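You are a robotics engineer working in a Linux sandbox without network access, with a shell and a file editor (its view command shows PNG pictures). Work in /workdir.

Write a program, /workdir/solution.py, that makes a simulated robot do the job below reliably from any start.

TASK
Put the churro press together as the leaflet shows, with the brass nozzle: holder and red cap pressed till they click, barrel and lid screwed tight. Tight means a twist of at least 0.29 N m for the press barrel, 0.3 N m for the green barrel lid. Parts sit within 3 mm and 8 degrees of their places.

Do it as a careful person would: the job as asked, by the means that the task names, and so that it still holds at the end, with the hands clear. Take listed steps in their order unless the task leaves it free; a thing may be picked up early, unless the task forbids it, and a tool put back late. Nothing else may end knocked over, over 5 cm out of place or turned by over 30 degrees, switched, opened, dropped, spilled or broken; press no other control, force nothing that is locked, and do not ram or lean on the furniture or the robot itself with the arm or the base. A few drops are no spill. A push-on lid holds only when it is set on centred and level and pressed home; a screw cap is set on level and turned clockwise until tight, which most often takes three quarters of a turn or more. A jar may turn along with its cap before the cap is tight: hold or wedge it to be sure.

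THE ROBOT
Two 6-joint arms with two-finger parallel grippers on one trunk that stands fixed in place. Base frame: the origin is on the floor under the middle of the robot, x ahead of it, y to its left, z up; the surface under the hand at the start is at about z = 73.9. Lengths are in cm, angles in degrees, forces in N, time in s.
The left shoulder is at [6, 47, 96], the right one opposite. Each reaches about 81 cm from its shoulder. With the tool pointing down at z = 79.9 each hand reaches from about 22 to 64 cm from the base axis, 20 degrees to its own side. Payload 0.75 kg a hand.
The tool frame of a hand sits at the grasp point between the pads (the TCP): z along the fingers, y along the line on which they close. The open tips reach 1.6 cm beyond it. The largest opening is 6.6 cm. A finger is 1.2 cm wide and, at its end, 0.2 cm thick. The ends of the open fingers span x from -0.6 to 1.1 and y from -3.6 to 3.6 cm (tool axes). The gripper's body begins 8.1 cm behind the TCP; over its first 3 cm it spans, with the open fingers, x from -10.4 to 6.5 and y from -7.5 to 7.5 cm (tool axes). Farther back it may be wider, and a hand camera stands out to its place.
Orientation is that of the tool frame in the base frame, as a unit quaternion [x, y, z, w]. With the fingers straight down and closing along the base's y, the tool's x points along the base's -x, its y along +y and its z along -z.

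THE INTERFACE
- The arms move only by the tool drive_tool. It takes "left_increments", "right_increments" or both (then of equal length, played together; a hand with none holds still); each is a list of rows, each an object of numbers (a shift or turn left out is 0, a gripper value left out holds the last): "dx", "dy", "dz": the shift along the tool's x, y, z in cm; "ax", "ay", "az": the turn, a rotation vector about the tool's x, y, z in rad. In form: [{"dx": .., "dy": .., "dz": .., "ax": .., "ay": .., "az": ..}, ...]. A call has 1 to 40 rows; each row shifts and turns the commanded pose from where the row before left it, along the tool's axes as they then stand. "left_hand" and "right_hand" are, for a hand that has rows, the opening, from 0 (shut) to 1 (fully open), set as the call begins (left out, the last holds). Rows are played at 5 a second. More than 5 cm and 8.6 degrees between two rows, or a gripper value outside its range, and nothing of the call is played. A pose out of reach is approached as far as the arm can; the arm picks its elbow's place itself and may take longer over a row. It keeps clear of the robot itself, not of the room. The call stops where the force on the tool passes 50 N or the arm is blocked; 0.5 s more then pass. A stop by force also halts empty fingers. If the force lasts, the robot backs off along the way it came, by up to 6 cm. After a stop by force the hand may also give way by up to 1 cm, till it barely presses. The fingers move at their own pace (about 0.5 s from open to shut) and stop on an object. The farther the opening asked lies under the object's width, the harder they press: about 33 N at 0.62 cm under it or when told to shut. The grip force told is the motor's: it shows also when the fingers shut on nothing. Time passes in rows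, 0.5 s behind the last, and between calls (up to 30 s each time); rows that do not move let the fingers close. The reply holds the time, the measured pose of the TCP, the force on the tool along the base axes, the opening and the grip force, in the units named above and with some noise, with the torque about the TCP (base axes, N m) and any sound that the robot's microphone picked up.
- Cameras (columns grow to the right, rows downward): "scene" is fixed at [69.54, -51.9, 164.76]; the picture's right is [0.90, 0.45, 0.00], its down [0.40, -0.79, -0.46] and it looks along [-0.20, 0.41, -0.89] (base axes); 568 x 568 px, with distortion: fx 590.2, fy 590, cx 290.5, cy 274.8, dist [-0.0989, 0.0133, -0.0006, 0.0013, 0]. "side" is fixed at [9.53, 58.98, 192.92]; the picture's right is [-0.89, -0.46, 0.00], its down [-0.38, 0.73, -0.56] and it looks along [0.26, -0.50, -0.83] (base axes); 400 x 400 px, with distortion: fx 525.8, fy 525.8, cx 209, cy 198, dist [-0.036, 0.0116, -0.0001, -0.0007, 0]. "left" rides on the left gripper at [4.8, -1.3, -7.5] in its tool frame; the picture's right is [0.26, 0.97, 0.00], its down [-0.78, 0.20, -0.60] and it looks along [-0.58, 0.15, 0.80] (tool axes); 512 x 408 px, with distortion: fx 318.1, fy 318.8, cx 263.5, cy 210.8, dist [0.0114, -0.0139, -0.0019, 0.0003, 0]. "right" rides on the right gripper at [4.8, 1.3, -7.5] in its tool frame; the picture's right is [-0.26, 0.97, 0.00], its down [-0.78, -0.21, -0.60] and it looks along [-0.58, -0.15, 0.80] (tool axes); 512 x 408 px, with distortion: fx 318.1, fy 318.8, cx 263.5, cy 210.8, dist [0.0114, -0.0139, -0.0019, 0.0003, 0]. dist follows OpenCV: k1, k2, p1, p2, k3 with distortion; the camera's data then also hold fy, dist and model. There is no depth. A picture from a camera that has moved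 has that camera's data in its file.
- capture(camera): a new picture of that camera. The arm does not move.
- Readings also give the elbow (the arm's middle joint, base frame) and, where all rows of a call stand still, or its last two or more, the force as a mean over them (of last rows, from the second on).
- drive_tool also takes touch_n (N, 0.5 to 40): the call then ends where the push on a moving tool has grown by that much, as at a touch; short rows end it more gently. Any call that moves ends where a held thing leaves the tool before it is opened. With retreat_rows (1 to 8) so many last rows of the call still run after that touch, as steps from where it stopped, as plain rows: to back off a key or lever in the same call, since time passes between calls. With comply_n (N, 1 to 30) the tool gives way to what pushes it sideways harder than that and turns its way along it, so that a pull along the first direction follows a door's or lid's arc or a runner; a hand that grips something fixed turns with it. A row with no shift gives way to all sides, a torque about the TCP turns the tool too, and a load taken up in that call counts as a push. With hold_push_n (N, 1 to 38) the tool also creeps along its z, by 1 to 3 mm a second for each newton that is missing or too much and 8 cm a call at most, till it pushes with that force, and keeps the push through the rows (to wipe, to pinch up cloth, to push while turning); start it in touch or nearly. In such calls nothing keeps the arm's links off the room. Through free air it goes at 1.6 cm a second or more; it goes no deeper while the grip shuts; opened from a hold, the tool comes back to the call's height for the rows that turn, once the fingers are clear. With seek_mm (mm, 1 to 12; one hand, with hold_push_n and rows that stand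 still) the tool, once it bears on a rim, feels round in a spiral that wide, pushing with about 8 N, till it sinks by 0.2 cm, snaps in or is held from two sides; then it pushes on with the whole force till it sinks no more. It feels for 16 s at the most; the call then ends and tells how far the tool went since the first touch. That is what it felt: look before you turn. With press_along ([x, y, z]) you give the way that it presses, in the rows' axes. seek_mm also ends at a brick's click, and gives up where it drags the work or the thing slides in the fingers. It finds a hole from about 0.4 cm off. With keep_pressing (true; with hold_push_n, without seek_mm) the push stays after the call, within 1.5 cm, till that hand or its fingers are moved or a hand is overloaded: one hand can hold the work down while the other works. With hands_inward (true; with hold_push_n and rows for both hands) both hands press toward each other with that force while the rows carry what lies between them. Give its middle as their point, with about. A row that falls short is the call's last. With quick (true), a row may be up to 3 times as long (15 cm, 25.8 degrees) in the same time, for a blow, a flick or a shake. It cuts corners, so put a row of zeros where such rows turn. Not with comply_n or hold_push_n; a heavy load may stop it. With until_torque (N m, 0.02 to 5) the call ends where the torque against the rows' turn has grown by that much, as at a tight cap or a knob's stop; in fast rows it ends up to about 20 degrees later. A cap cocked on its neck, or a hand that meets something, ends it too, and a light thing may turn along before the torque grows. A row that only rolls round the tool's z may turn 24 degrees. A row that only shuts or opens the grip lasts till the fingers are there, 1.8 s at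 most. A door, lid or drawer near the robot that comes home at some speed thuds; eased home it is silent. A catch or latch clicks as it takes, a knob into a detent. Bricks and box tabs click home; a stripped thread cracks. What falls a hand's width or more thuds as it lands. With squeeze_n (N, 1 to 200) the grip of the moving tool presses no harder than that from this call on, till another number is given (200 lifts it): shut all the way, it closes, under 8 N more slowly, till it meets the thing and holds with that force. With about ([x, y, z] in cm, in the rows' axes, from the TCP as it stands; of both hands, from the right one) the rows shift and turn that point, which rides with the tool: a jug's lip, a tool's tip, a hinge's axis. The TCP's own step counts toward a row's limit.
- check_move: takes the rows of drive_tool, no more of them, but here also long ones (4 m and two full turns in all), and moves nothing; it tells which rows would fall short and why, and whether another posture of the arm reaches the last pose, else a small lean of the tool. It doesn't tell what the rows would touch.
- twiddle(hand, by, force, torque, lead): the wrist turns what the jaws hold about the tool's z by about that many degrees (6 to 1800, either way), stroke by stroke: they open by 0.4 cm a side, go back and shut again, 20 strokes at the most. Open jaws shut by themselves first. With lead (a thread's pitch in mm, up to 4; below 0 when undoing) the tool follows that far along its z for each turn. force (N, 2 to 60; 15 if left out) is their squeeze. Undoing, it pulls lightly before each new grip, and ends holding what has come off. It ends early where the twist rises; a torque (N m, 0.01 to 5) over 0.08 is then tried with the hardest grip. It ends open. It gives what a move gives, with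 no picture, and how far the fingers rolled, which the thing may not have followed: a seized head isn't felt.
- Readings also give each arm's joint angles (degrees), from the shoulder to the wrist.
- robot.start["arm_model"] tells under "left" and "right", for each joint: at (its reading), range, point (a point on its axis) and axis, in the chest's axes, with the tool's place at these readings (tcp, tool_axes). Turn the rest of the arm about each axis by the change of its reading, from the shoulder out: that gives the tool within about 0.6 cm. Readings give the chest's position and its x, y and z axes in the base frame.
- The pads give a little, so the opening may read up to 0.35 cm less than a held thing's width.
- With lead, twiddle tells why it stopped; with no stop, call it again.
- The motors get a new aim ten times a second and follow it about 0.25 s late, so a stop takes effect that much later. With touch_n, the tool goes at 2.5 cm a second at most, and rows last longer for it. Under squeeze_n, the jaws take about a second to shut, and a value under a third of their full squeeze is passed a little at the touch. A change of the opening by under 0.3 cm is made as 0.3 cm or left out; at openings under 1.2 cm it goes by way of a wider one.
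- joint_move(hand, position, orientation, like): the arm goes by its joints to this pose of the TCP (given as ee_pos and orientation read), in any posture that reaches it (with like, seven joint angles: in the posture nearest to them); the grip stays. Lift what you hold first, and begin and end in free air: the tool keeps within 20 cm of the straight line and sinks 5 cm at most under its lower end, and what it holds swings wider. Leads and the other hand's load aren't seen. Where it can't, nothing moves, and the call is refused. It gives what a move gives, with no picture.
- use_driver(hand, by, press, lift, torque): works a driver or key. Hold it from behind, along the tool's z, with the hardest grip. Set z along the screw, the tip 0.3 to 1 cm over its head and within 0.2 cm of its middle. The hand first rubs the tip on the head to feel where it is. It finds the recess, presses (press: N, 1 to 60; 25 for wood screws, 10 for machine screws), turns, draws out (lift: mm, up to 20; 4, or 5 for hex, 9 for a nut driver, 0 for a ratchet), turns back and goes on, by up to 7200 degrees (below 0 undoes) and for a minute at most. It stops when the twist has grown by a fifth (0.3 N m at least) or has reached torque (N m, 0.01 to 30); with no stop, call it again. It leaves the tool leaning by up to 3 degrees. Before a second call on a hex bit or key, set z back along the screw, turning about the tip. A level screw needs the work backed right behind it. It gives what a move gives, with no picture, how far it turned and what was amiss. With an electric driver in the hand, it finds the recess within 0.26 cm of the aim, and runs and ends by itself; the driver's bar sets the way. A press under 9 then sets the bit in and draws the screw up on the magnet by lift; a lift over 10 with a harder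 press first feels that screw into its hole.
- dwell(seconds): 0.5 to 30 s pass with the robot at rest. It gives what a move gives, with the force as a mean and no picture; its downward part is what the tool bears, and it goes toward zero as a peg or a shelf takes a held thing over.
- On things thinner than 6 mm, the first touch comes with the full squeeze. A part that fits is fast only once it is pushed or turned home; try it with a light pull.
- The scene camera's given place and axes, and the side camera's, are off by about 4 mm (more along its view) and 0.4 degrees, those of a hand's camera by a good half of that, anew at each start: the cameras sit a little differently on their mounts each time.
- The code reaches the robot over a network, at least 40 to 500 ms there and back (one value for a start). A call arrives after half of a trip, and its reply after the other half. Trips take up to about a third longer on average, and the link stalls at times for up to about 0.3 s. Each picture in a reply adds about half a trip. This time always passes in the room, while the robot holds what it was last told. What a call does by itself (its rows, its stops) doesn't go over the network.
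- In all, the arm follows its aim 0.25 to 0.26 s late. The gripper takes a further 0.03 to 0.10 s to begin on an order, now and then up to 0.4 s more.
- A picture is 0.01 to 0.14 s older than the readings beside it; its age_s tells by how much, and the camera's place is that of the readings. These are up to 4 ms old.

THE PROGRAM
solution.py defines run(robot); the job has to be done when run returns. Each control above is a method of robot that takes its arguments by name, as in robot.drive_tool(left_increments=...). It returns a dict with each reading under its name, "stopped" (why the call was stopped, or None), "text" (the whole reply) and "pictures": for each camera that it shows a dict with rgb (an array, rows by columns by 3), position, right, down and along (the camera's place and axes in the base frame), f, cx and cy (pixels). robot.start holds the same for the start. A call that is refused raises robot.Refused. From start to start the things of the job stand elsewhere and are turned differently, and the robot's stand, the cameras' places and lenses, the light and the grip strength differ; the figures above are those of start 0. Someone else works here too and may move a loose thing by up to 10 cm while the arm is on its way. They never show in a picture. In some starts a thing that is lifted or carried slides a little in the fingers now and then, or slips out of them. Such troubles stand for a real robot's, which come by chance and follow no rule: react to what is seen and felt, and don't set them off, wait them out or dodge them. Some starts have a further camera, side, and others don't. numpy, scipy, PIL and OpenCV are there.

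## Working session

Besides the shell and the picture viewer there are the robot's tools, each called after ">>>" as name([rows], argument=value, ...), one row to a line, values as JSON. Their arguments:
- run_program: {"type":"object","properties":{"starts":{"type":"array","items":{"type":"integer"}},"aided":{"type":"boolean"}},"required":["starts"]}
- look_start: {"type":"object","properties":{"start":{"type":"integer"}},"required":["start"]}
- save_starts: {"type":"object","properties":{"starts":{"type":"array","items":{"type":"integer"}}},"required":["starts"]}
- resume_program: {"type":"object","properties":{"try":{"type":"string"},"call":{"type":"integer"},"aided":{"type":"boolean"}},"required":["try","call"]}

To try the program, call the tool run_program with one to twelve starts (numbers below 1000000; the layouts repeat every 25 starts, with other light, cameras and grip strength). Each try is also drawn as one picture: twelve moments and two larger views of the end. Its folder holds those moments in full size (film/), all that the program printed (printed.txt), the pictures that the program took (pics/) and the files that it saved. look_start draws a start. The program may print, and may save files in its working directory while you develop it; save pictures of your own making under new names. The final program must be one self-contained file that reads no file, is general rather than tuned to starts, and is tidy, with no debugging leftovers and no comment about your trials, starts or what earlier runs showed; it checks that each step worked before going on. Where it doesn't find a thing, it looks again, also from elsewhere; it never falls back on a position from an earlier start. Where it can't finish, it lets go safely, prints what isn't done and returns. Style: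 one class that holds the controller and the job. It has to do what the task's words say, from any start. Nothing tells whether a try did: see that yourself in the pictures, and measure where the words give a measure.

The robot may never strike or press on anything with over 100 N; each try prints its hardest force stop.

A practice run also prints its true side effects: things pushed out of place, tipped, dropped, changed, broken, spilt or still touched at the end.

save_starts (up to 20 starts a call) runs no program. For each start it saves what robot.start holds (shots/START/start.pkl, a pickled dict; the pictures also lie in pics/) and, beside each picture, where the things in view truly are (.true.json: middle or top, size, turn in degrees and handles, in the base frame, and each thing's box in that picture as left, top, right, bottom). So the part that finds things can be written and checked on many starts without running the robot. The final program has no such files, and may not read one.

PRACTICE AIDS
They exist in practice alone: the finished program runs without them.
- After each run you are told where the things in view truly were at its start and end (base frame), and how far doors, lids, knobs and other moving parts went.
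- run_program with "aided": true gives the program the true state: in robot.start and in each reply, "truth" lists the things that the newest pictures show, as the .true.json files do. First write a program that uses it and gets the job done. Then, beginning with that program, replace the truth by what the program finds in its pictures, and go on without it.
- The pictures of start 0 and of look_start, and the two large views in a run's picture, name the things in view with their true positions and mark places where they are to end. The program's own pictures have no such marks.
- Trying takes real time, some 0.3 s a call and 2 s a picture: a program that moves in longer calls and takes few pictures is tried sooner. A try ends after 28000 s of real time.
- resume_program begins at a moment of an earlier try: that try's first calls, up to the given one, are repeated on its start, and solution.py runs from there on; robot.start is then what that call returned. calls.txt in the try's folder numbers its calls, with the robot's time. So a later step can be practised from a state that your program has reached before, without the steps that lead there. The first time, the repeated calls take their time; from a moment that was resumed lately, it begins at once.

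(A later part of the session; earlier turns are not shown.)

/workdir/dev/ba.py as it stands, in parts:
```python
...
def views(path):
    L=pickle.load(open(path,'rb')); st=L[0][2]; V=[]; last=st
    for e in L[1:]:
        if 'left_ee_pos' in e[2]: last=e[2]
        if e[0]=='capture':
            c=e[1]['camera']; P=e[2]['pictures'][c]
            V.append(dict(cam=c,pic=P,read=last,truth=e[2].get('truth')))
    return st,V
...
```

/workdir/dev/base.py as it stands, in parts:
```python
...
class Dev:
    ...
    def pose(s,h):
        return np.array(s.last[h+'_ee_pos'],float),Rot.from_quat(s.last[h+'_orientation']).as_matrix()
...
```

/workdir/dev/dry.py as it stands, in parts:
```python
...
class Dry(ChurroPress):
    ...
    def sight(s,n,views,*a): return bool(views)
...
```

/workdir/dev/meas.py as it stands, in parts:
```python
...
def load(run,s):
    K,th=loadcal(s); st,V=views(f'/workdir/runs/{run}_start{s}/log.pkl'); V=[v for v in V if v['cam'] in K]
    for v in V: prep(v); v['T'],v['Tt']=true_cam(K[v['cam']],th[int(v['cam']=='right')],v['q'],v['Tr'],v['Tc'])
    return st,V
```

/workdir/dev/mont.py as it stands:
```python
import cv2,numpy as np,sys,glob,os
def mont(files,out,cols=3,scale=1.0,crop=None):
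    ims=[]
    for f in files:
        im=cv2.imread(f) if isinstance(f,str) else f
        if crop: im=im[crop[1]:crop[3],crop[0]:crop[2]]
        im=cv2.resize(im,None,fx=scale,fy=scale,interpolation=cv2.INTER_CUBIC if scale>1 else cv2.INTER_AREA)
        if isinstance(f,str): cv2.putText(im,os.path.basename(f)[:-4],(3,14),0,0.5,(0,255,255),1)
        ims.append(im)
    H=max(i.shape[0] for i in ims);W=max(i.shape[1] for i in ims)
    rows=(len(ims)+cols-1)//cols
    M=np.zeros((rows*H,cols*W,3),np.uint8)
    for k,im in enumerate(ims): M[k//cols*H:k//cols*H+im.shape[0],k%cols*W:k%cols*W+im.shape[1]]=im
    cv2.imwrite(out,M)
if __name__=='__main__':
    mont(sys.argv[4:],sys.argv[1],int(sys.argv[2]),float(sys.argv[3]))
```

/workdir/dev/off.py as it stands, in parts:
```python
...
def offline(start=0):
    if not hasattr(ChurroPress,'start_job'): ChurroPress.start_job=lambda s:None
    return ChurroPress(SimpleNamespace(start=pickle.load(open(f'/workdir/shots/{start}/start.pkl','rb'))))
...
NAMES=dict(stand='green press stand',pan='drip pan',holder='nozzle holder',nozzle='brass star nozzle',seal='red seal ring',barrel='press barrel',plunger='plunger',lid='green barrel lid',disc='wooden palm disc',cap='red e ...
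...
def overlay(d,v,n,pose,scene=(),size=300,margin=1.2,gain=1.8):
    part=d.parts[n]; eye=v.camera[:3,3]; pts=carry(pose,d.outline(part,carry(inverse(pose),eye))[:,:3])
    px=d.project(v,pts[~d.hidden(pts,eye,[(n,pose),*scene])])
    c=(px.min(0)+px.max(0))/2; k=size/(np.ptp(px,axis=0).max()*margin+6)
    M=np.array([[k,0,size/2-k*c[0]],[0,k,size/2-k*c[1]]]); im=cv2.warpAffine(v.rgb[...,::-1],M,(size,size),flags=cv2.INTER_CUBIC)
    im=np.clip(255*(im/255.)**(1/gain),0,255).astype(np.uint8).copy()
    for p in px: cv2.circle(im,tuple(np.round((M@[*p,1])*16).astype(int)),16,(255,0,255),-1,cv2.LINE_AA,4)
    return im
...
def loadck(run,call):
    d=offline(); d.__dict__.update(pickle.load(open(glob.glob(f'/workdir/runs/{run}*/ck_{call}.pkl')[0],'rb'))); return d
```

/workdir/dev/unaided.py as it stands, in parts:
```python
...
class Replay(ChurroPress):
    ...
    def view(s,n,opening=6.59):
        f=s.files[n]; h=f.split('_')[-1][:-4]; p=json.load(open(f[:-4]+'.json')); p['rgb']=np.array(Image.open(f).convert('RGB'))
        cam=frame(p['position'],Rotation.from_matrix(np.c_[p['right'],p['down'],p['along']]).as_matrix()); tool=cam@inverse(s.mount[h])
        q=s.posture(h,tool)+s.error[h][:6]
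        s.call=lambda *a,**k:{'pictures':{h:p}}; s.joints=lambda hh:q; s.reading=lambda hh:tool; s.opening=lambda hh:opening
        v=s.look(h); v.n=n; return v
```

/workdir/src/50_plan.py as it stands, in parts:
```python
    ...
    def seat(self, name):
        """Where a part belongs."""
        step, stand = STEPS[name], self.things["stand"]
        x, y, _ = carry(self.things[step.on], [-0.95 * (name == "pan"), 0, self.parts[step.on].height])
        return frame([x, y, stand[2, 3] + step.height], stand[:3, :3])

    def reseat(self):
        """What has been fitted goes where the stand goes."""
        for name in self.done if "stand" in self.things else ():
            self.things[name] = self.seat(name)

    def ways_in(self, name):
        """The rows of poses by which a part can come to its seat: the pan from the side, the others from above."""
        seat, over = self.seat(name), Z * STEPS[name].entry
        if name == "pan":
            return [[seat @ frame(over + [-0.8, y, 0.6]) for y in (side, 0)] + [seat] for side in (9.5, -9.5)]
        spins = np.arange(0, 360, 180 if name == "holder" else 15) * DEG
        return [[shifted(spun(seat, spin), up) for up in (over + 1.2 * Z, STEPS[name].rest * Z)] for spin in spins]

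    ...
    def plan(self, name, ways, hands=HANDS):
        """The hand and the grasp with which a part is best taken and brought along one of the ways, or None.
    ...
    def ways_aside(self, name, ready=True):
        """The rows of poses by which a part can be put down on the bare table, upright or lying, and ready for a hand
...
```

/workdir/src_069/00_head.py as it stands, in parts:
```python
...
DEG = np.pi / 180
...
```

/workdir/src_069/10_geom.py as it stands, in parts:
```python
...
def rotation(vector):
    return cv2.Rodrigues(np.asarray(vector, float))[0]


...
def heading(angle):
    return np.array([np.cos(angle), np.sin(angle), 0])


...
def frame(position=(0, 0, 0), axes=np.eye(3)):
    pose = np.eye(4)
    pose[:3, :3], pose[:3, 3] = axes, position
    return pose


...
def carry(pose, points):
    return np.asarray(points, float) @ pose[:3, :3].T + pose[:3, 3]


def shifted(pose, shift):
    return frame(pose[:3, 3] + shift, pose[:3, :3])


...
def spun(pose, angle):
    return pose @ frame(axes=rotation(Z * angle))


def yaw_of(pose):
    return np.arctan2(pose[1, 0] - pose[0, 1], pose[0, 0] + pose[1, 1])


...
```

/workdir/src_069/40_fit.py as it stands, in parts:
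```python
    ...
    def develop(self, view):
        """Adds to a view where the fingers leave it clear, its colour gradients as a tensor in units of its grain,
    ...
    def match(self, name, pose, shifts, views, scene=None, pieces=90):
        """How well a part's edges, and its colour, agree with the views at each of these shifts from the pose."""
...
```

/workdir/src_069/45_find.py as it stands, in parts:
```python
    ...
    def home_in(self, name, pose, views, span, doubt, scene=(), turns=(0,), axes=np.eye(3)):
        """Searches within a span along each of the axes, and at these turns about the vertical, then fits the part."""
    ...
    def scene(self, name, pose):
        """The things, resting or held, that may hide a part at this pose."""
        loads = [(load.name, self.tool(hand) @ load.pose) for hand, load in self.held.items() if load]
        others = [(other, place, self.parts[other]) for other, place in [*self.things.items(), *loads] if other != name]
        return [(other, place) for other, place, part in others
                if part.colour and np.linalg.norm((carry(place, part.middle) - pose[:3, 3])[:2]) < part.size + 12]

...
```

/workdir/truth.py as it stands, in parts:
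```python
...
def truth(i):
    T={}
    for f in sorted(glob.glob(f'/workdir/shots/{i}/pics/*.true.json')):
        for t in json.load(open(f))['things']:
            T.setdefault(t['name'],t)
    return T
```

```bash
cd /workdir && ls runs/072_start201/pics runs/073_start201/pics runs/072_start201/film; python - <<'EOF'
import cv2,glob,numpy as np
ims=[cv2.imread(sorted(glob.glob(f'/workdir/runs/{r}_start201/pics/*left.png'))[-1]) for r in('072','073')]
cv2.imwrite('/workdir/pics/a.png',cv2.resize(np.hstack(ims),None,fx=1.5,fy=1.5))
EOF
grep -h "inspect holder" runs/0[4-6]*/dev.txt | cut -c1-150 | awk 'NR<70'
```

```text
runs/072_start201/film:
00_0s.png
01_25s.png
02_50s.png
03_75s.png
04_127s.png
05_151s.png
06_193s.png
07_231s.png
08_277s.png
09_328s.png
10_387s.png
11_432s.png

runs/072_start201/pics:
280_left.json
280_left.png

runs/073_start201/pics:
283_left.json
283_left.png
[187 349s] inspect holder 3 0.55 0.54 [-0.07 -0.14  0.84] [-1.79 -0.85] ('true', array([-0.  , -0.08,  7.75]), 180.0, 2)
[209 384s] inspect holder 3 0.63 0.63 [-0.02 -0.04 -0.03] [-0.87  0.96] ('true', array([-0.  , -0.08,  6.85]), 180.0, 0)
[216 375s] inspect holder 3 0.58 0.59 [0.02 0.02 0.78] [-0.48  0.68] ('true', array([-0.  ,  0.05,  7.75]), 179.0, 1)
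[248 420s] inspect holder 3 0.63 0.66 [ 0.01 -0.01 -0.08] [0.08 0.78] ('true', array([-0.  ,  0.05,  6.85]), 180.0, 0)
[232 368s] inspect holder 3 0.63 0.59 [ 0.02 -0.01  0.71] [-0.76  0.42] ('true', array([-0.  , -0.01,  7.65]), -2.0, 0)
[258 402s] inspect holder 3 0.7 0.66 [ 0.   -0.03 -0.08] [-0.78  0.91] ('true', array([-0.  , -0.01,  6.85]), -2.0, 0)
[208 366s] inspect holder 3 0.64 0.63 [0.02 0.   0.68] [-1.32  0.51] ('true', array([ 0.  , -0.03,  7.55]), 0.0, 0)
[235 404s] inspect holder 3 0.68 0.65 [ 0.01 -0.01 -0.14] [-2.17  0.7 ] ('true', array([ 0.  , -0.03,  6.75]), 0.0, 0)
[404 785s] inspect holder 3 0.68 0.66 [ 0.02 -0.01  0.64] [-1.03 -0.02] ('true', array([0.  , 0.02, 7.55]), 2.0, 0)
[425 818s] inspect holder 3 0.66 0.68 [ 0.01  0.01 -0.01] [-1.34  0.55] ('true', array([0.  , 0.02, 6.85]), 1.0, 0)
[194 319s] inspect holder 3 0.62 0.59 [0.01 0.   0.69] [-0.22  1.01] ('true', array([ 0.  , -0.03,  7.55]), -182.0, 1)
[217 351s] inspect holder 3 0.69 0.65 [-0.03 -0.01 -0.05] [-0.52  0.93] ('true', array([ 0.  , -0.03,  6.75]), -181.0, 0)
[188 396s] inspect holder 3 0.67 0.66 [0.03 0.02 0.65] [-1.12  1.42] ('true', array([ 0.  , -0.03,  7.55]), 179.0, 1)
[209 434s] inspect holder 3 0.72 0.69 [ 0.04 -0.01 -0.08] [0.24 0.34] ('true', array([ 0.  , -0.03,  6.85]), 179.0, 0)
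[193 355s] inspect holder 3 0.54 0.55 [0.03 0.03 0.7 ] [-1.04  0.24] ('true', array([0.  , 0.03, 7.55]), 178.0, 0)
[215 390s] inspect holder 3 0.6 0.59 [ 0.04  0.03 -0.12] [-0.92  0.67] ('true', array([0.  , 0.03, 6.85]), 179.0, 0)
[315 558s] inspect holder 3 0.61 0.57 [-0.12 -0.05  0.79] [-1.65 -0.03] ('true', array([-0.  ,  0.08,  7.65]), -181.0, 1)
[343 606s] inspect holder 3 0.68 0.61 [-0.07 -0.03 -0.04] [-0.53  0.88] ('true', array([ 0.  , -0.02,  6.85]), -181.0, 0)
[253 609s] inspect holder 3 0.41 0.46 [0.34 0.32 0.62] [2.59 3.27] ('true', array([0.2 , 0.2 , 7.65]), 182.0, 14)
[337 861s] inspect holder 3 0.56 0.61 [0.21 0.33 0.52] [2.05 5.37] ('true', array([0.1 , 0.2 , 7.45]), 181.0, 10)
[428 1134s] inspect holder 3 0.53 0.57 [0.19 0.32 0.53] [1.22 3.57] ('true', array([0.1 , 0.2 , 7.55]), 181.0, 10)
[519 1406s] inspect holder 3 0.55 0.58 [0.18 0.35 0.55] [1.41 4.82] ('true', array([0.1 , 0.2 , 7.55]), 181.0, 10)
[215 395s] inspect holder 3 0.61 0.61 [-0.09 -0.07  0.82] [-1.63 -0.16] ('true', array([0.  , 0.03, 7.65]), 180.0, 1)
[243 434s] inspect holder 3 0.68 0.64 [-0.01 -0.03 -0.05] [-1.2   0.87] ('true', array([0.  , 0.03, 6.75]), 180.0, 0)
[228 401s] inspect holder 3 0.44 0.46 [-0.03  0.5   0.75] [-1.25  4.99] ('true', array([-0.  ,  0.18,  7.65]), 181.0, 12)
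[217 462s] inspect holder 3 0.64 0.57 [-0.03 -0.07  0.7 ] [-1.07 -0.39] ('true', array([0.  , 0.1 , 7.65]), 0.0, 1)
[240 502s] inspect holder 3 0.72 0.62 [-0.01 -0.02 -0.12] [-0.42  0.56] ('true', array([ 0.  , -0.  ,  6.85]), 0.0, 0)
[232 416s] inspect holder 3 0.67 0.64 [-0.07  0.    0.71] [-1.42  0.44] ('true', array([-0.  , -0.01,  7.65]), -3.0, 0)
[329 661s] inspect holder 3 0.71 0.66 [-0.01 -0.02 -0.12] [-0.9   0.48] ('true', array([-0.  , -0.01,  6.85]), 0.0, 0)
[230 403s] inspect holder 3 0.64 0.57 [0.06 0.01 0.69] [-0.97  0.78] ('true', array([0.  , 0.  , 7.65]), -1.0, 0)
[255 439s] inspect holder 3 0.7 0.62 [ 0.02 -0.02 -0.07] [-1.04  0.99] ('true', array([0.  , 0.  , 6.85]), -1.0, 0)
[321 548s] inspect holder 3 0.66 0.64 [ 0.18 -0.06  0.79] [ 1.84 -0.33] ('true', array([ 0.1 , -0.03,  7.75]), 177.0, 3)
[346 591s] inspect holder 3 0.72 0.69 [ 0.02 -0.02 -0.1 ] [0.05 0.09] ('true', array([ 0.  , -0.03,  6.85]), 179.0, 0)
[257 609s] inspect holder 3 0.63 0.64 [ 0.14 -0.23  0.79] [ 1.51 -2.91] ('true', array([ 0.1 , -0.1 ,  7.75]), 180.0, 5)
[265 495s] inspect holder 3 0.67 0.64 [-0.05 -0.    0.71] [-1.31  0.53] ('true', array([-0.  , -0.01,  7.65]), -1.0, 0)
[292 534s] inspect holder 3 0.7 0.65 [-0.01 -0.02 -0.09] [-0.33  0.62] ('true', array([-0.  , -0.01,  6.85]), 0.0, 1)
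[337 839s] inspect holder 3 0.6 0.65 [0.2  0.37 0.63] [3.83 9.66] ('true', array([0.1 , 0.2 , 7.45]), 181.0, 10)
[427 1115s] inspect holder 3 0.65 0.66 [0.22 0.37 0.57] [3.86 9.69] ('true', array([0.1 , 0.2 , 7.45]), 181.0, 10)
[505 1353s] inspect holder 3 0.64 0.65 [0.22 0.38 0.57] [3.42 9.43] ('true', array([0.1 , 0.2 , 7.45]), 181.0, 10)
[581 1588s] inspect holder 3 0.64 0.66 [0.23 0.37 0.58] [3.66 9.81] ('true', array([0.1 , 0.2 , 7.45]), 181.0, 10)
[339 840s] inspect holder 3 0.58 0.6 [0.21 0.37 0.6 ] [4.67 9.54] ('true', array([0.1 , 0.2 , 7.45]), 181.0, 10)
[394 950s] inspect holder 3 0.61 0.64 [0.18 0.05 0.85] [2.4  1.54] ('true', array([0.1 , 0.1 , 7.75]), 179.0, 4)
[419 994s] inspect holder 3 0.65 0.63 [-0.05 -0.02 -0.04] [-1.37  0.79] ('true', array([0.  , 0.  , 6.85]), 179.0, 0)
[351 685s] inspect holder 3 0.55 0.56 [0.44 0.08 0.8 ] [5.64 2.41] ('true', array([0.2 , 0.  , 7.65]), 1.0, 8)
[380 728s] inspect holder 3 0.6 0.6 [ 0.02  0.01 -0.06] [-0.69  0.39] ('true', array([0.  , 0.  , 6.75]), 1.0, 0)
[238 457s] inspect holder 3 0.61 0.62 [-0.   -0.08  0.82] [0.42 0.53] ('true', array([ 0.  , -0.02,  7.65]), 179.0, 1)
[262 494s] inspect holder 3 0.67 0.68 [ 0.02 -0.05 -0.01] [0.31 0.79] ('true', array([ 0.1 , -0.02,  6.85]), 179.0, 0)
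[260 468s] inspect holder 3 0.53 0.57 [-0.06 -0.15  0.76] [ 0.15 -1.87] ('true', array([0.  , 0.02, 7.65]), 0.0, 2)
[282 501s] inspect holder 3 0.58 0.6 [-0.07 -0.03 -0.05] [-0.25  0.76] ('true', array([-0.  , -0.08,  6.85]), 0.0, 0)
[335 705s] inspect holder 3 0.63 0.61 [-0.09 -0.07  0.62] [-0.81 -0.17] ('true', array([0.  , 0.  , 7.55]), -1.0, 2)
[356 742s] inspect holder 3 0.7 0.68 [-0.02  0.02 -0.08] [-0.25  0.81] ('true', array([0.  , 0.  , 6.85]), -1.0, 0)
[261 433s] inspect holder 3 0.56 0.57 [0.06 0.06 0.8 ] [-0.84  0.31] ('true', array([0.1 , 0.05, 7.65]), -2.0, 1)
[286 468s] inspect holder 3 0.66 0.64 [ 0.01  0.   -0.12] [-1.1   0.27] ('true', array([-0.  , -0.05,  6.75]), -1.0, 0)
[257 543s] inspect holder 3 0.67 0.6 [0.   0.05 0.63] [-1.17 -0.08] ('true', array([-0.  , -0.03,  7.55]), 0.0, 1)
[281 590s] inspect holder 3 0.55 0.6 [-0.03  0.05 -0.03] [-0.62  0.49] ('true', array([-0.  , -0.03,  6.85]), 0.0, 0)
[237 429s] inspect holder 3 0.64 0.63 [0.02 0.   0.8 ] [-0.22  0.33] ('true', array([ 0.  , -0.02,  7.65]), -1.0, 1)
[261 465s] inspect holder 3 0.7 0.67 [-0.02 -0.01 -0.09] [-0.29  0.74] ('true', array([ 0.  , -0.02,  6.85]), -1.0, 0)
[281 577s] inspect holder 3 0.66 0.61 [-0.07  0.08  0.73] [-2.01  0.74] ('true', array([-0.1 ,  0.02,  7.75]), 0.0, 3)
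[303 612s] inspect holder 3 0.72 0.64 [ 0.03  0.01 -0.13] [-1.05  0.04] ('true', array([-0.  , -0.08,  6.85]), 0.0, 0)
[228 462s] inspect holder 3 0.54 0.58 [-0.01 -0.04  0.61] [-0.63  0.02] ('true', array([0.  , 0.  , 7.45]), 181.0, 1)
[249 499s] inspect holder 3 0.58 0.63 [-0.02 -0.03 -0.05] [-0.7   0.59] ('true', array([0.  , 0.  , 6.85]), 181.0, 0)
[234 409s] inspect holder 3 0.67 0.62 [-0.01 -0.07  0.63] [-1.06 -0.45] ('true', array([-0.  , -0.07,  7.45]), 180.0, 1)
[255 441s] inspect holder 3 0.67 0.63 [ 0.02 -0.03 -0.03] [-0.75  0.49] ('true', array([-0.  , -0.07,  6.75]), 180.0, 0)
[506 1045s] inspect holder 3 0.58 0.6 [-0.02 -0.01  0.71] [-0.9   0.29] ('true', array([0.  , 0.05, 7.55]), -3.0, 1)
[527 1076s] inspect holder 3 0.65 0.63 [ 0.02 -0.05 -0.06] [-0.29  0.64] ('true', array([0.  , 0.05, 6.75]), -1.0, 0)
[495 996s] inspect holder 3 0.49 0.55 [-0.02  0.01  0.74] [-0.72 -0.73] ('true', array([0.  , 0.  , 7.65]), -1.0, 0)
[515 1026s] inspect holder 3 0.53 0.56 [0.   0.06 0.01] [-0.62  1.2 ] ('true', array([0.  , 0.  , 6.95]), -1.0, 0)
[398 794s] inspect holder 3 0.51 0.51 [ 0.01 -0.13  0.75] [-1.13 -0.46] ('true', array([-0.  , -0.08,  7.55]), 0.0, 2)
[422 828s] inspect holder 3 0.53 0.53 [-0.01 -0.04 -0.05] [0.07 0.37] ('true', array([0.  , 0.02, 6.75]), 0.0, 0)
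```

View /workdir/pics/a.png

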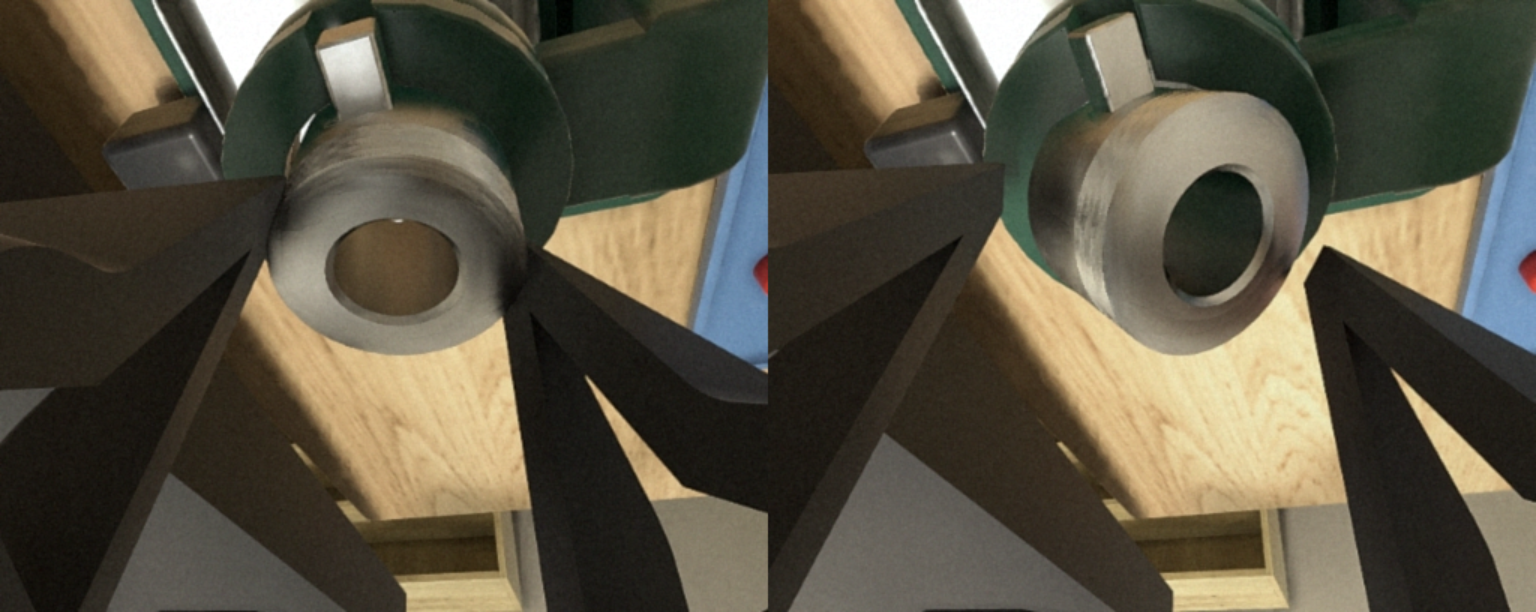

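```bash
cd /workdir && for f in runs/0[3-6]*/dev.txt; do awk -v f=${f#runs/} '/TAKE/{h=($0~/TAKE holder/); t=$5" "$6} h&&/\] lower/{l=$0} h&&/inspect holder/{n=split($0,a," "); sub(/.*\] lower/,"",l); print substr(f,1,12), t, l, "=>", a[n]; h=0}' $f; done | cut -c1-170; cat dev/insp.py
```

```text
031_start1/d left 10.0  0.04 believed [ 0.01 -0.09  7.81] [0.12 0.25] [ 0.4 -2.1  1.4] ('true', array([0.  , 0.02, 7.75]), -3.0, 1) => 1)
031_start2/d right 0.0  -0.07 believed [0.03 0.12 7.7 ] [-0.11  0.05] [-0.1 -2.9  2. ] ('true', array([-0.1 ,  0.04,  7.85]), -1.0, 0) => 1)
031_start4/d right 0.0  0.01 believed [0.05 0.04 7.78] [-0.38 -0.1 ] [0.  1.8 1.4] ('true', array([0.  , 0.1 , 7.85]), 0.0, 1) => 1)
032_start4/d right 0.0  -0.17 believed [ 0.02 -0.    7.61] [0.11 0.24] [0.7 1.9 1.9] ('true', array([-0.  ,  0.07,  7.65]), -1.0, 1) => 2)
032_start5/d right 10.0  -0.12 believed [0.08 0.   7.65] [-0.23 -0.1 ] [-0.5  1.5  2.1] ('true', array([0.1 , 0.03, 7.85]), 180.0, 1) => 2)
033_start13/ right 0.0  0.04 believed [0.11 0.06 7.81] [-0.34 -0.3 ] [ 0.6 -0.6 -0.1] ('true', array([0.1 , 0.08, 8.05]), -1.0, 0) => 2)
033_start2/d right 0.0  0.06 believed [0.02 0.14 7.83] [ 0.02 -0.29] [0.6 1.6 1.7] ('true', array([-0.1 ,  0.08,  7.95]), -2.0, 1) => 0)
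033_start3/d right 0.0  -0.07 believed [ 0.07 -0.1   7.7 ] [0.11 0.33] [0.9 1.2 1.4] ('true', array([-0.1 ,  0.02,  7.85]), -179.0, 0) => 1)
033_start4/d right 0.0  -0.03 believed [0.02 0.05 7.74] [-0.08 -0.11] [0.4 1.3 2.7] ('true', array([0.01, 0.17, 7.75]), -1.0, 0) => 0)
033_start7/d right 0.0  -0.08 believed [-0.01  0.01  7.69] [0.07 0.04] [1.4 1.2 2. ] ('true', array([0.  , 0.03, 7.65]), -1.0, 1) => 1)
033_start8/d right 0.0  -0.17 believed [0.02 0.02 7.6 ] [-0.02  0.01] [0.  0.7 2.4] ('true', array([ 0.  , -0.03,  7.75]), -181.0, 1) => 1)
035_start0/d right 0.0  0.02 believed [-0.08 -0.02  7.8 ] [0.21 0.28] [1.2 1.6 2.3] ('true', array([ 0.  , -0.07,  7.85]), -1.0, 1) => 2)
035_start13/ right 0.0  -0.02 believed [-0.07  0.01  7.75] [ 0.01 -0.12] [1.4 2.2 2. ] ('true', array([ 0.  , -0.02,  7.85]), -1.0, 1) => 4)
035_start6/d right 10.0  0.1 believed [-0.03  0.03  7.87] [-0.19 -0.4 ] [1.1 1.5 1.9] ('true', array([ 0.  , -0.07,  7.95]), 179.0, 1) => 4)
035_start8/d right 0.0  -0.13 believed [0.05 0.12 7.65] [-0.01 -0.21] [-4.7 -8.   0.2] ('true', array([-0.  ,  0.05,  7.75]), -181.0, 1) => 4)
040_start55/ right 10.0  -0.17 believed [0.03 0.02 7.6 ] [-0.12 -0.13] [-2.7 -5.9  1.8] ('true', array([-0.  , -0.08,  7.75]), 180.0, 1) => 2)
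040_start60/ right 0.0  -0.17 believed [0.06 0.04 7.6 ] [-0.26  0.09] [2.5 4.2 4.9] ('true', array([-0.  ,  0.05,  7.75]), 179.0, 0) => 1)
040_start61/ right 0.0  -0.15 believed [0.04 0.01 7.62] [-0.1  0. ] [ 4.5  8.4 -3.9] ('true', array([-0.  , -0.01,  7.75]), -2.0, 0) => 0)
040_start62/ right 0.0  -0.19 believed [ 0.02 -0.03  7.58] [-0.01 -0.32] [2.8 5.4 1.4] ('true', array([ 0.  , -0.03,  7.55]), 0.0, 0) => 0)
040_start64/ right 0.0  -0.07 believed [0.01 0.03 7.7 ] [-0.25 -0.06] [-7.3 -9.8 -0.4] ('true', array([0.  , 0.02, 7.65]), 2.0, 0) => 0)
040_start65/ right 0.0  -0.11 believed [-0.   -0.04  7.67] [-0.09 -0.02] [1.5 1.9 1.3] ('true', array([ 0.  , -0.03,  7.75]), -181.0, 1) => 1)
040_start70/ right 10.0  -0.11 believed [ 0.05 -0.07  7.66] [-0.17  0.11] [0.7 0.4 1.3] ('true', array([ 0.  , -0.03,  7.75]), 180.0, 1) => 1)
040_start72/ right 0.0  -0.06 believed [0.04 0.06 7.71] [-0.16 -0.22] [ -4.7 -10.7  -1.3] ('true', array([0.  , 0.03, 7.75]), 179.0, 0) => 0)
046_start78/ right 0.0  -0.06 believed [0.12 0.03 7.71] [-0.02 -0.2 ] [-0.8 -2.2  1.7] ('true', array([0.1 , 0.08, 7.85]), -181.0, 1) => 1)
046_start80/ right 10.0  -0.16 believed [-0.02 -0.02  7.61] [-0.02  0.  ] [-1.1 -3.3  0.8] ('true', array([0.  , 0.  , 7.75]), 180.0, 1) => 14)
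046_start81/ right 10.0  -0.08 believed [0.02 0.02 7.69] [-0.17 -0.13] [0.3 1.6 2.7] ('true', array([-0.  , -0.07,  7.75]), 180.0, 1) => 1)
046_start92/ right 0.0  -0.02 believed [ 0.1  -0.02  7.75] [0.01 0.09] [1.4 1.2 2.2] ('true', array([ 0.  , -0.02,  7.85]), 179.0, 0) => 12)
046_start93/ right 10.0  -0.14 believed [-0.01 -0.01  7.63] [-0.02  0.08] [0.9 0.3 2.9] ('true', array([ 0.  , -0.  ,  7.75]), 0.0, 1) => 1)
046_start94/ right 20.0  -0.14 believed [-0.03 -0.08  7.63] [0.02 0.18] [ 0.2 -0.6  2.5] ('true', array([-0.01, -0.11,  7.75]), -2.0, 0) => 0)
046_start96/ right 0.0  -0.08 believed [0.06 0.08 7.69] [-0.18 -0.28] [1.3 0.4 2.3] ('true', array([0.  , 0.  , 7.85]), -1.0, 0) => 0)
046_start98/ right 10.0  -0.08 believed [ 0.02 -0.06  7.69] [ 0.07 -0.01] [-2.6 -4.4  0.6] ('true', array([ 0.1 , -0.03,  7.75]), 180.0, 2) => 3)
050_start94/ right 20.0  -0.05 believed [0.08 0.05 7.72] [-0.24 -0.07] [-3.6 -8.5 -0.1] ('true', array([0.1 , 0.08, 7.85]), -1.0, 0) => 0)
051_start80/ right 10.0  => 10)
051_start80/ right 10.0  => 10)
051_start80/ right 10.0  => 10)
053_start80/ right 10.0  -0.13 believed [-0.02 -0.03  7.64] [ 0.07 -0.07] [-0.8 -1.4  2.4] ('true', array([0.  , 0.  , 7.75]), 180.0, 1) => 4)
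054_start116 right 0.0  -0.03 believed [0.03 0.03 7.74] [-0.14 -0.06] [-0.6 -0.8  0.9] ('true', array([0.  , 0.  , 7.65]), -1.0, 0) => 8)
054_start117 right 0.0  0.06 believed [0.09 0.1  7.82] [-0.18 -0.42] [0.5 2.2 2.8] ('true', array([0.1 , 0.08, 7.95]), 179.0, 0) => 1)
054_start118 right 10.0  -0.14 believed [0.09 0.06 7.63] [-0.12 -0.04] [-5.1 -7.9  0.2] ('true', array([0.  , 0.02, 7.75]), 0.0, 2) => 2)
054_start121 right 0.0  0.09 believed [-0.05 -0.03  7.86] [-0.05  0.06] [ 1.2 -0.5  4.1] ('true', array([0.  , 0.  , 7.55]), -1.0, 2) => 2)
054_start124 right 0.0  -0.09 believed [0.   0.05 7.68] [-0.2  -0.13] [ 5.1 11.1 -1.4] ('true', array([0.1 , 0.05, 7.65]), -2.0, 1) => 1)
056_start101 left 10.0  0.08 believed [ 0.08 -0.02  7.85] [-0.09  0.01] [-0.1 -2.   2.8] ('true', array([0.  , 0.07, 7.95]), 0.0, 1) => 1)
056_start102 right 0.0  0.01 believed [0.01 0.04 7.78] [0.04 0.05] [1.1 2.1 2.5] ('true', array([-0.  ,  0.08,  7.85]), -1.0, 1) => 1)
056_start104 right 0.0  0.01 believed [0.1  0.   7.77] [-0.17 -0.21] [-0.4 -0.3  1.6] ('true', array([0.1 , 0.02, 7.95]), -1.0, 0) => 3)
056_start105 right 10.0  -0.11 believed [ 0.08 -0.01  7.66] [0.1  0.01] [ 0.3 -0.4  1.4] ('true', array([ 0.1 , -0.1 ,  7.85]), 180.0, 1) => 1)
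056_start106 right 10.0  -0.14 believed [0.04 0.05 7.63] [-0.24  0.01] [ 2.6 -0.6  1.6] ('true', array([-0.  , -0.07,  7.65]), 180.0, 1) => 1)
057_start107 right 0.0  -0.2 believed [ 0.01 -0.    7.57] [ 0.16 -0.02] [-1.6  0.8  0.6] ('true', array([0.  , 0.05, 7.75]), -2.0, 0) => 1)
057_start111 right 0.0  -0.15 believed [-0.01  0.06  7.62] [-0.06 -0.05] [-1.5 -1.2  2.1] ('true', array([0.  , 0.  , 7.65]), -1.0, 0) => 0)
057_start112 right 0.0  0.03 believed [0.05 0.15 7.8 ] [-0.22 -0.21] [0.9 0.8 1.8] ('true', array([0.  , 0.02, 7.85]), 0.0, 1) => 2)
057_start123 right 10.0  -0.08 believed [-0.05  0.02  7.69] [-0.06 -0.3 ] [2.7 1.3 1.7] ('true', array([ 0.  , -0.02,  7.75]), 180.0, 1) => 1)
063_start208 right 10.0  -0.13 believed [ 0.11 -0.07  7.65] [-0.05  0.34] [-3.9 -6.8 -0.7] ('true', array([-0.  ,  0.03,  7.75]), -181.0, 0) => 2)
064_start208 right 10.0  -0.12 believed [0.11 0.11 7.65] [-0.11 -0.18] [-1.6 -1.6  2. ] ('true', array([-0.01,  0.13,  7.75]), -181.0, 0) => 0)
065_start208 right 0.0  -0.12 believed [0.03 0.01 7.65] [-0.01  0.12] [-0.1  2.6  3.7] ('true', array([-0.1 ,  0.02,  7.65]), -181.0, 1) => 4)
exec(open('/workdir/dev/off.py').read())
import re,time
for run in sorted(sum((glob.glob(f'/workdir/runs/{a}*/views.pkl') for a in sys.argv[2:]),[])):
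    run=run[:-10]; V,M=pickle.load(open(run+'/views.pkl','rb')); cks=sorted(int(f.split('_')[-1][:-4]) for f in glob.glob(run+'/ck_*'))
    for l in open(run+'/dev.txt'):
        m=re.match(r'\[(\d+) \d+s\] inspect (\w+) (\d)',l)
        if not m or (sys.argv[1]!='all' and m[2] not in sys.argv[1].split(',')): continue
        n,name,k=int(m[1]),m[2],int(m[3]); ck=[c for c in cks if c>=n] or cks[-1:]
        d=loadck(run.split('/')[-1],ck[0]); views=[v for v in V if v.n<=n][-k:]
        for v in views: d.develop(v)
        seat=d.things[name]=d.seat(name); part=d.parts[name]; t=time.time()
        found=d.home_in(name,shifted(seat,.5*Z),views,(.6,.6,.8),[0.3, 0.3, 0.3, 0.02, 0.02, 0.05 * (part.turns > 1)],d.scene(name,seat))
        print(run.split('/')[-1],n,'true',views[-1].truth[NAMES[name]]['tilt'],'level %.0f'%(angle_between(found.pose[:3,2],Z)/DEG),end=' '); d.allow_lean(name,found,views)
        for v in views: del v.tensor,v.waves,v.chroma
```

```bash
cd /workdir && grep -n "def allow_lean" -A10 src/45*.py && grep -n "holder=Step" src/00*.py && grep -n "def inspect" -A24 src/60*.py && grep -n "def assemble" -A18 src/60*.py
```

```text
29:    def allow_lean(self, name, found, views, angle):
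30-        """The same fit, unless the part fits clearly better when it leans by about this angle."""
31-        centre, scene = carry(found.pose, self.parts[name].middle), self.scene(name, found.pose)
32-        doubt = [0.3, 0.3, 0.3, 0.1, 0.1, 0.05 * (self.parts[name].turns > 1)]
33-        leans = [frame(centre, rotation(angle * heading(way * DEG))) @ frame(-centre) for way in range(30, 360, 60)]
34-        best = max((self.home_in(name, lean @ found.pose, views, (0.4, 0.4, 0.5), doubt, scene) for lean in leans),
35-                   key=lambda fit: fit.score)
36-        self.p('lean', name, found.score, best.score, angle_between(best.pose[:3, 2], Z) / DEG)
37-        return best if best.score > 1.1 * found.score else found
38-
39-    def crowds(self, name, pose):
40:    holder=Step("stand", 6.87, 1.83, 0.9, 4.8, 2.0),
347:    def inspect(self, hand, name):
348-        """Looks at a part on the press, and takes down where it is. If it is caught on one side, it leans."""
349-        seat = self.things[name] = self.seat(name)
350-        part, lean = self.parts[name], (5 if name == "pan" else 11) * DEG
351-        views = self.views_of(hand, carry(seat, part.height * Z), 24 if name == "pan" else 15)
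352-        doubt, scene = [0.3, 0.3, 0.3, 0.02, 0.02, 0.05 * (part.turns > 1)], self.scene(name, seat)
353-        turns = np.arange(-90, 90, 6) * DEG if name == "holder" else (0,)
354-        found = self.home_in(name, shifted(seat, 0.5 * Z), views, (0.6, 0.6, 0.8), doubt, scene, turns)
355-        found = self.allow_lean(name, found, views, lean)
356-        miss = carry(found.pose, part.height * Z) - carry(seat, part.height * Z)
357-        self.p('inspect', name, len(views), found.score, found.merit, miss, found.pose[:2, 2] / DEG, self.rel(name))
358-        if not self.borne_out(name, found):
359-            del self.things[name]
360-            raise Setback(f"the {name} isn't on the press")
361-        cocked = angle_between(found.pose[:3, 2], Z) > 0.6 * lean or self.askew(name, found.pose)
362-        self.things[name] = found.pose if cocked else shifted(seat, miss * [1, 1, miss[2] > 0.25])
363-        if name in ("lid", "disc"):
364-            plunger = self.things["plunger"]
365-            self.things["plunger"] = shifted(plunger, (self.things[name] - plunger)[:3, 3] * [1, 1, 0])
366-            self.sight("plunger", views, 0.3)
367-
368-    def askew(self, name, pose):
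369-        """Whether a part that isn't round is turned against the stand."""
370-        return self.parts[name].turns > 1 and abs(pose[:3, 0] @ self.things["stand"][:3, 1]) > np.sin(5 * DEG)
371-
411:    def assemble(self, name):
412-        """One step of the leaflet."""
413-        if not self.sits(name, STEPS[name].rest * (name in SCREWED)):
414-            self.clicks = 0
415-            self.inspect(self.put_in(name), name)
416-        if self.askew(name, self.things[name]):
417-            raise Setback(f"the {name} lies askew")
418-        if name in PRESSED and not self.clicks or name in (*PRESSED, "seal") and not self.sits(name):
419-            self.inspect(self.press(name), name)
420-        if name in SCREWED:
421-            self.inspect(self.screw(name), name)
422-        if not self.sits(name):
423-            raise Setback(f"the {name} doesn't sit in its place")
424-
425-    def free_hands(self):
426-        """Puts down what a hand still holds, and draws the hands back from what they touch."""
427-        for hand, load in self.held.items():
428-            tool = self.tool(hand)
429-            if load and self.grip(hand, 0) > 0.45 * load.width:
```

```bash
cd /workdir && cat > dev/t201.py <<'EOF'
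exec(open('/workdir/dev/unaided.py').read())
import time
d=Replay('071_start201'); d.rel=lambda n:''
d.things['stand']=frame([29.2,-2.75,d.table],rotation(Z*3*DEG))
V=[d.view(n) for n in(209,212,214)]; print(d.sight('stand',V,1.5)); d.things['stand']=frame(d.things['stand'][:3,3],rotation(Z*yaw_of(d.things['stand'])))
d.done=['pan']; d.reseat(); V=[d.view(n) for n in(285,287,289)]
pickle.dump(({k:v for k,v in d.__dict__.items() if k in('things','error','table','done')},V),open('/tmp/t201.pkl','wb'))
name='holder'; seat=d.things[name]=d.seat(name); part=d.parts[name]; scene=d.scene(name,seat)
found=d.home_in(name,shifted(seat,.5*Z),V,(.6,.6,.8),[0.3, 0.3, 0.3, 0.02, 0.02, 0.05],scene,np.arange(-90,90,6)*DEG)
print(found.score,(found.pose-seat)[:3,3],yaw_of(found.pose)/DEG)
for base in (found.pose,shifted(seat,.7*Z)):
  centre=carry(base,part.middle)
  for ring in(1,2,3):
    t=time.time()
    fits=[d.home_in(name,frame(centre,rotation(ring*11*DEG*heading(w*DEG)))@frame(-centre)@base,V,(.4,.4,.5),[.3,.3,.3,.1,.1,.05],scene) for w in range(30,390,60//ring)]
    b=max(fits,key=lambda f:f.score); print(ring,b.score,b.pose[:2,2]/DEG,carry(b.pose,part.middle)-carry(seat,part.middle),np.array([f.score for f in fits]),time.time()-t)
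cv2.imwrite('pics/a.png',np.hstack([overlay(d,v,name,b.pose,scene,400) for v in V]))
EOF
python dev/t201.py
```

```text
sight stand 0.56 0.52 0.79 [0.6  0.04 0.01] 
True
0.20604176286131903 [-0.22  0.11 -0.33] -3.2109625976135776
1 0.22030053949679512 [-5.8  -7.46] [-0.15  0.07 -0.34] [0.22 0.18 0.19 0.2  0.22 0.22] 0.7415955066680908
2 0.28454848558326534 [19.69 11.45] [ 0.27 -0.13  0.15] [0.17 0.18 0.28 0.28 0.19 0.21 0.2  0.21 0.21 0.2  0.2  0.2 ] 1.3623731136322021
3 0.33365754073649034 [24.59 16.41] [ 0.17 -0.21  0.46] [0.17 0.17 0.23 0.3  0.32 0.33 0.2  0.2  0.21 0.2  0.21 0.2  0.19 0.19 0.19 0.17 0.16 0.16] 2.0221660137176514
1 0.2572727454929102 [10.27 13.04] [ 0.39 -0.17  0.33] [0.2  0.26 0.26 0.21 0.22 0.22] 0.7197601795196533
2 0.32718105828472893 [19.9  12.59] [ 0.41 -0.03  0.56] [0.18 0.2  0.32 0.33 0.27 0.19 0.19 0.2  0.22 0.22 0.22 0.2 ] 1.3795301914215088
3 0.48237914046479163 [35.26  8.72] [0.2  0.07 0.95] [0.18 0.2  0.24 0.47 0.48 0.32 0.25 0.19 0.21 0.21 0.21 0.22 0.23 0.2  0.2  0.18 0.17 0.17] 2.014456033706665
```

View /workdir/pics/a.png

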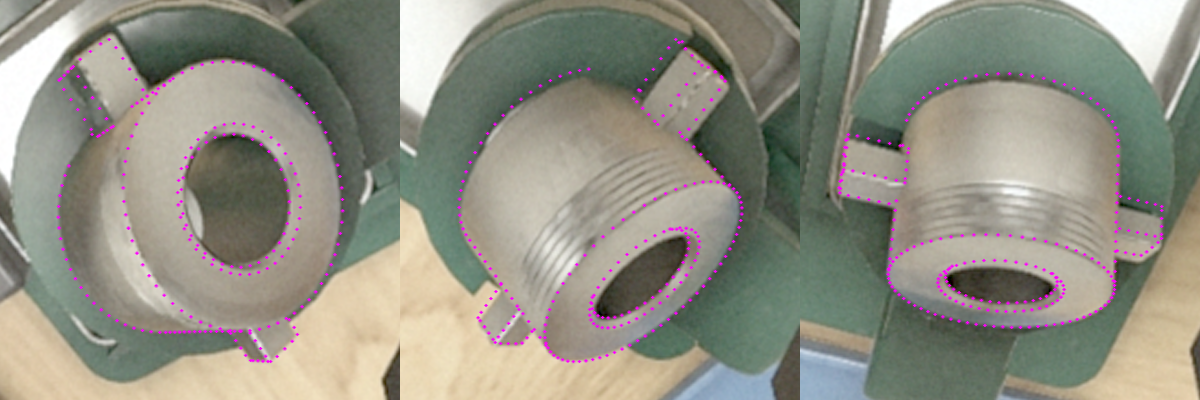

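```bash
cd /workdir && for n in pan holder nozzle seal barrel plunger lid disc cap; do echo -n "$n: "; grep -h "\] inspect $n" runs/0[4-6]*/dev.txt | awk '{print $6}' | sort -n | head -8 | tr '\n' ' '; echo; done
cat > dev/insp2.py <<'EOF'
exec(open('/workdir/dev/off.py').read())
import re,time
for run in sorted(sum((glob.glob(f'/workdir/runs/{a}*/views.pkl') for a in sys.argv[1:]),[])):
    run=run[:-10]; V=None; cks=sorted(int(f.split('_')[-1][:-4]) for f in glob.glob(run+'/ck_*'))
    for l in open(run+'/dev.txt'):
        m=re.match(r'\[(\d+) \d+s\] inspect (\w+) (\d) ([\d.]+)',l)
        if not m or float(m[4])>.47 or not cks: continue
        V=V or pickle.load(open(run+'/views.pkl','rb'))[0]
        n,name,k=int(m[1]),m[2],int(m[3]); ck=[c for c in cks if c>=n] or cks[-1:]
        d=loadck(run.split('/')[-1],ck[0]); views=[v for v in V if v.n<=n][-k:]
        for v in views: d.develop(v)
        seat=d.things[name]=d.seat(name); part=d.parts[name]; scene=d.scene(name,seat)
        found=d.home_in(name,shifted(seat,.5*Z),views,(.6,.6,.8),[0.3, 0.3, 0.3, 0.02, 0.02, 0.05 * (part.turns > 1)],scene)
        base=shifted(seat,.8*Z); centre=carry(base,part.middle)
        R=[max(d.home_in(name,frame(centre,rotation(ring*11*DEG*heading(w*DEG)))@frame(-centre)@base,views,(.4,.4,.5),[.3,.3,.3,.1,.1,.05*(part.turns>1)],scene).score for w in range(30,390,60//ring)) for ring in(2,3,4)]
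        print(run.split('/')[-1],n,name,'true',views[-1].truth[NAMES[name]]['tilt'],'level %.2f'%found.score,np.array(R),flush=True)
        for v in views: del v.tensor,v.waves,v.chroma
EOF
cat > dev/t201b.py <<'EOF'
exec(open('/workdir/dev/off.py').read())
d=offline(); D,V=pickle.load(open('/tmp/t201.pkl','rb')); d.__dict__.update(D); d.verbose=0
for flip in(0,1):
  if flip: d.things['stand']=shifted(spun(d.things['stand'],np.pi),2*X); d.reseat()
  seat=d.seat('holder'); base=shifted(seat,.98*Z); c=carry(base,d.parts['holder'].middle)
  for a in(20,30,39,44,48,-20,-30,-39,-44,-48):
    d.things['holder']=frame(c,rotation(seat[:3,1]*a*DEG))@frame(-c)@base
    p=d.plan('holder',d.ways_in('holder')); A=None
    if not p: A=d.ways_aside('holder'); p=A and d.plan('holder',A)
    print(flip,a,'aside' if A else '',p and (p.hand,round(p.cost,1),p.grasp[:3,1],(d.things['holder']@p.grasp)[:3,2]),flush=True)
EOF
export OMP_NUM_THREADS=1 OPENBLAS_NUM_THREADS=1; timeout 550 python dev/insp2.py 046 054 056 057 > /tmp/i.txt 2>&1 & timeout 550 python dev/t201b.py; wait; cat /tmp/i.txt
```

```text
pan: 0.45 0.55 0.55 0.56 0.57 0.57 0.57 0.58 
holder: 0.41 0.44 0.49 0.51 0.53 0.53 0.53 0.53 
nozzle: 0.49 0.49 0.52 0.53 0.53 0.56 0.57 0.57 
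seal: 0.44 0.45 0.47 0.5 0.53 0.6 0.61 0.62 
barrel: 0.52 0.53 0.53 0.54 0.54 0.54 0.54 0.54 
plunger: 0.44 0.45 0.46 0.47 0.48 0.48 0.48 0.49 
lid: 0.39 0.4 0.4 0.4 0.4 0.41 0.41 0.41 
disc: 0.42 0.42 0.43 0.44 0.45 0.46 0.47 0.47 
cap: 0.47 0.49 0.49 0.51 0.52 0.53 0.53 0.54 
0 20  ('right', np.float64(1.5), array([-0.5 ,  0.87,  0.  ]), array([-0.2 ,  0.08, -0.98]))
0 30  ('right', np.float64(1.6), array([-0.26,  0.97, -0.  ]), array([-0.19,  0.08, -0.98]))
0 39  ('right', np.float64(1.8), array([-0.26,  0.97, -0.  ]), array([-0.34,  0.07, -0.94]))
0 44  ('right', np.float64(2.0), array([-0.26,  0.97, -0.  ]), array([-0.42,  0.07, -0.91]))
0 48 aside ('right', np.float64(5.2), array([ 0.21, -0.98, -0.  ]), array([-0.32,  0.09, -0.94]))
0 -20  ('right', np.float64(1.4), array([-0.26,  0.97,  0.  ]), array([ 0.34,  0.01, -0.94]))
0 -30  ('right', np.float64(1.5), array([-0.26,  0.97,  0.  ]), array([ 0.5 ,  0.02, -0.87]))
0 -39  ('right', np.float64(1.7), array([-0.26, -0.97,  0.  ]), array([ 0.63,  0.03, -0.78]))
0 -44  ('right', np.float64(1.8), array([-0., -1.,  0.]), array([ 0.41,  0.02, -0.91]))
0 -48 aside ('right', np.float64(4.6), array([ 0.21,  0.98, -0.  ]), array([ 0.31,  0.12, -0.94]))
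1 20  ('right', np.float64(1.4), array([ 0.26, -0.97,  0.  ]), array([ 0.34,  0.01, -0.94]))
1 30  ('right', np.float64(1.5), array([ 0.26, -0.97,  0.  ]), array([ 0.5 ,  0.02, -0.87]))
1 39  ('right', np.float64(1.7), array([0.26, 0.97, 0.  ]), array([ 0.63,  0.03, -0.78]))
1 44  ('right', np.float64(1.8), array([0., 1., 0.]), array([ 0.41,  0.02, -0.91]))
1 48 aside ('right', np.float64(4.6), array([-0.21, -0.98, -0.  ]), array([ 0.31,  0.12, -0.94]))
1 -20  ('right', np.float64(1.6), array([ 0.5 , -0.87, -0.  ]), array([-0.2 ,  0.08, -0.98]))
1 -30  ('right', np.float64(1.7), array([ 0.26, -0.97, -0.  ]), array([-0.19,  0.08, -0.98]))
1 -39  ('right', np.float64(2.0), array([ 0.26, -0.97, -0.  ]), array([-0.34,  0.07, -0.94]))
1 -44  ('right', np.float64(2.3), array([ 0.26, -0.97, -0.  ]), array([-0.42,  0.07, -0.91]))
1 -48 aside ('right', np.float64(5.2), array([-0.21,  0.98,  0.  ]), array([-0.32,  0.09, -0.94]))
046_start78 785 lid true 0 level 0.43 [0.34 0.3  0.26]
046_start78 954 lid true 0 level 0.43 [0.36 0.3  0.28]
046_start80 253 holder true 14 level 0.41 [0.58 0.41 0.2 ]
046_start94 430 seal true 12 level 0.45 [0.53 0.41 0.36]
046_start94 802 lid true 1 level 0.48 [0.36 0.31 0.28]
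054_start116 781 lid true 1 level 0.41 [0.33 0.3  0.27]
054_start116 938 lid true 0 level 0.39 [0.35 0.3  0.28]
054_start116 978 disc true 1 level 0.47 [0.36 0.31 0.28]
054_start117 737 lid true 0 level 0.43 [0.36 0.31 0.28]
054_start117 906 lid true 0 level 0.43 [0.37 0.32 0.28]
054_start117 949 disc true 1 level 0.45 [0.43 0.35 0.32]
054_start118 633 plunger true 0 level 0.46 [0.18 0.14 0.13]
054_start118 677 lid true 0 level 0.40 [0.33 0.29 0.25]
054_start118 840 lid true 0 level 0.40 [0.35 0.29 0.27]
054_start118 885 disc true 1 level 0.45 [0.38 0.36 0.31]
054_start124 686 lid true 0 level 0.46 [0.37 0.31 0.29]
054_start124 855 lid true 0 level 0.45 [0.38 0.35 0.3 ]
054_start124 894 disc true 1 level 0.47 [0.42 0.32 0.31]
056_start101 645 plunger true 0 level 0.44 [0.18 0.16 0.15]
056_start101 686 lid true 0 level 0.42 [0.33 0.29 0.26]
056_start101 849 lid true 1 level 0.40 [0.33 0.29 0.28]
056_start101 964 disc true 1 level 0.41 [0.39 0.31 0.28]
056_start102 665 lid true 0 level 0.47 [0.35 0.31 0.28]
056_start102 827 lid true 0 level 0.45 [0.36 0.31 0.28]
056_start105 976 lid true 1 level 0.42 [0.35 0.31 0.26]
056_start105 1149 lid true 0 level 0.43 [0.36 0.31 0.27]
056_start105 1200 disc true 1 level 0.44 [0.4  0.35 0.31]
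056_start106 679 lid true 0 level 0.43 [0.33 0.3  0.27]
056_start106 841 lid true 0 level 0.43 [0.34 0.32 0.29]
057_start112 1431 plunger true 0 level 0.47 [0.19 0.21 0.16]
057_start112 1551 lid true 0 level 0.41 [0.34 0.31 0.27]
057_start112 1720 lid true 0 level 0.41 [0.38 0.31 0.28]
057_start112 1841 disc true 1 level 0.42 [0.39 0.33 0.3 ]
057_start123 1494 lid true 0 level 0.46 [0.37 0.33 0.28]
```

```bash
cd /workdir && for n in nozzle seal barrel plunger lid disc cap; do echo -n "$n true tilts: "; grep -h "\] inspect $n" runs/0[4-6]*/dev.txt | awk '{print $NF}' | tr -d ')' | sort -n | tail -8 | tr '\n' ' '; echo -n " | believed: ";  grep -h "\] lean $n" runs/0[4-6]*/dev.txt | awk '$6>1.1*$5{printf "%s ",$7}'; echo; done
```

```text
nozzle true tilts: 0 0 0 1 1 1 1 2  | believed: 
seal true tilts: 1 2 12 12 13 14 14 15  | believed: 14.65 
barrel true tilts: 1 1 1 1 1 1 1 1  | believed: 
plunger true tilts: 0 0 0 0 0 0 0 0  | believed: 
lid true tilts: 0 0 0 1 1 1 1 1  | believed: 
disc true tilts: 1 1 1 2 2 2 2 2  | believed: 
cap true tilts: 0 0 0 0 0 0 1 1  | believed: 
```

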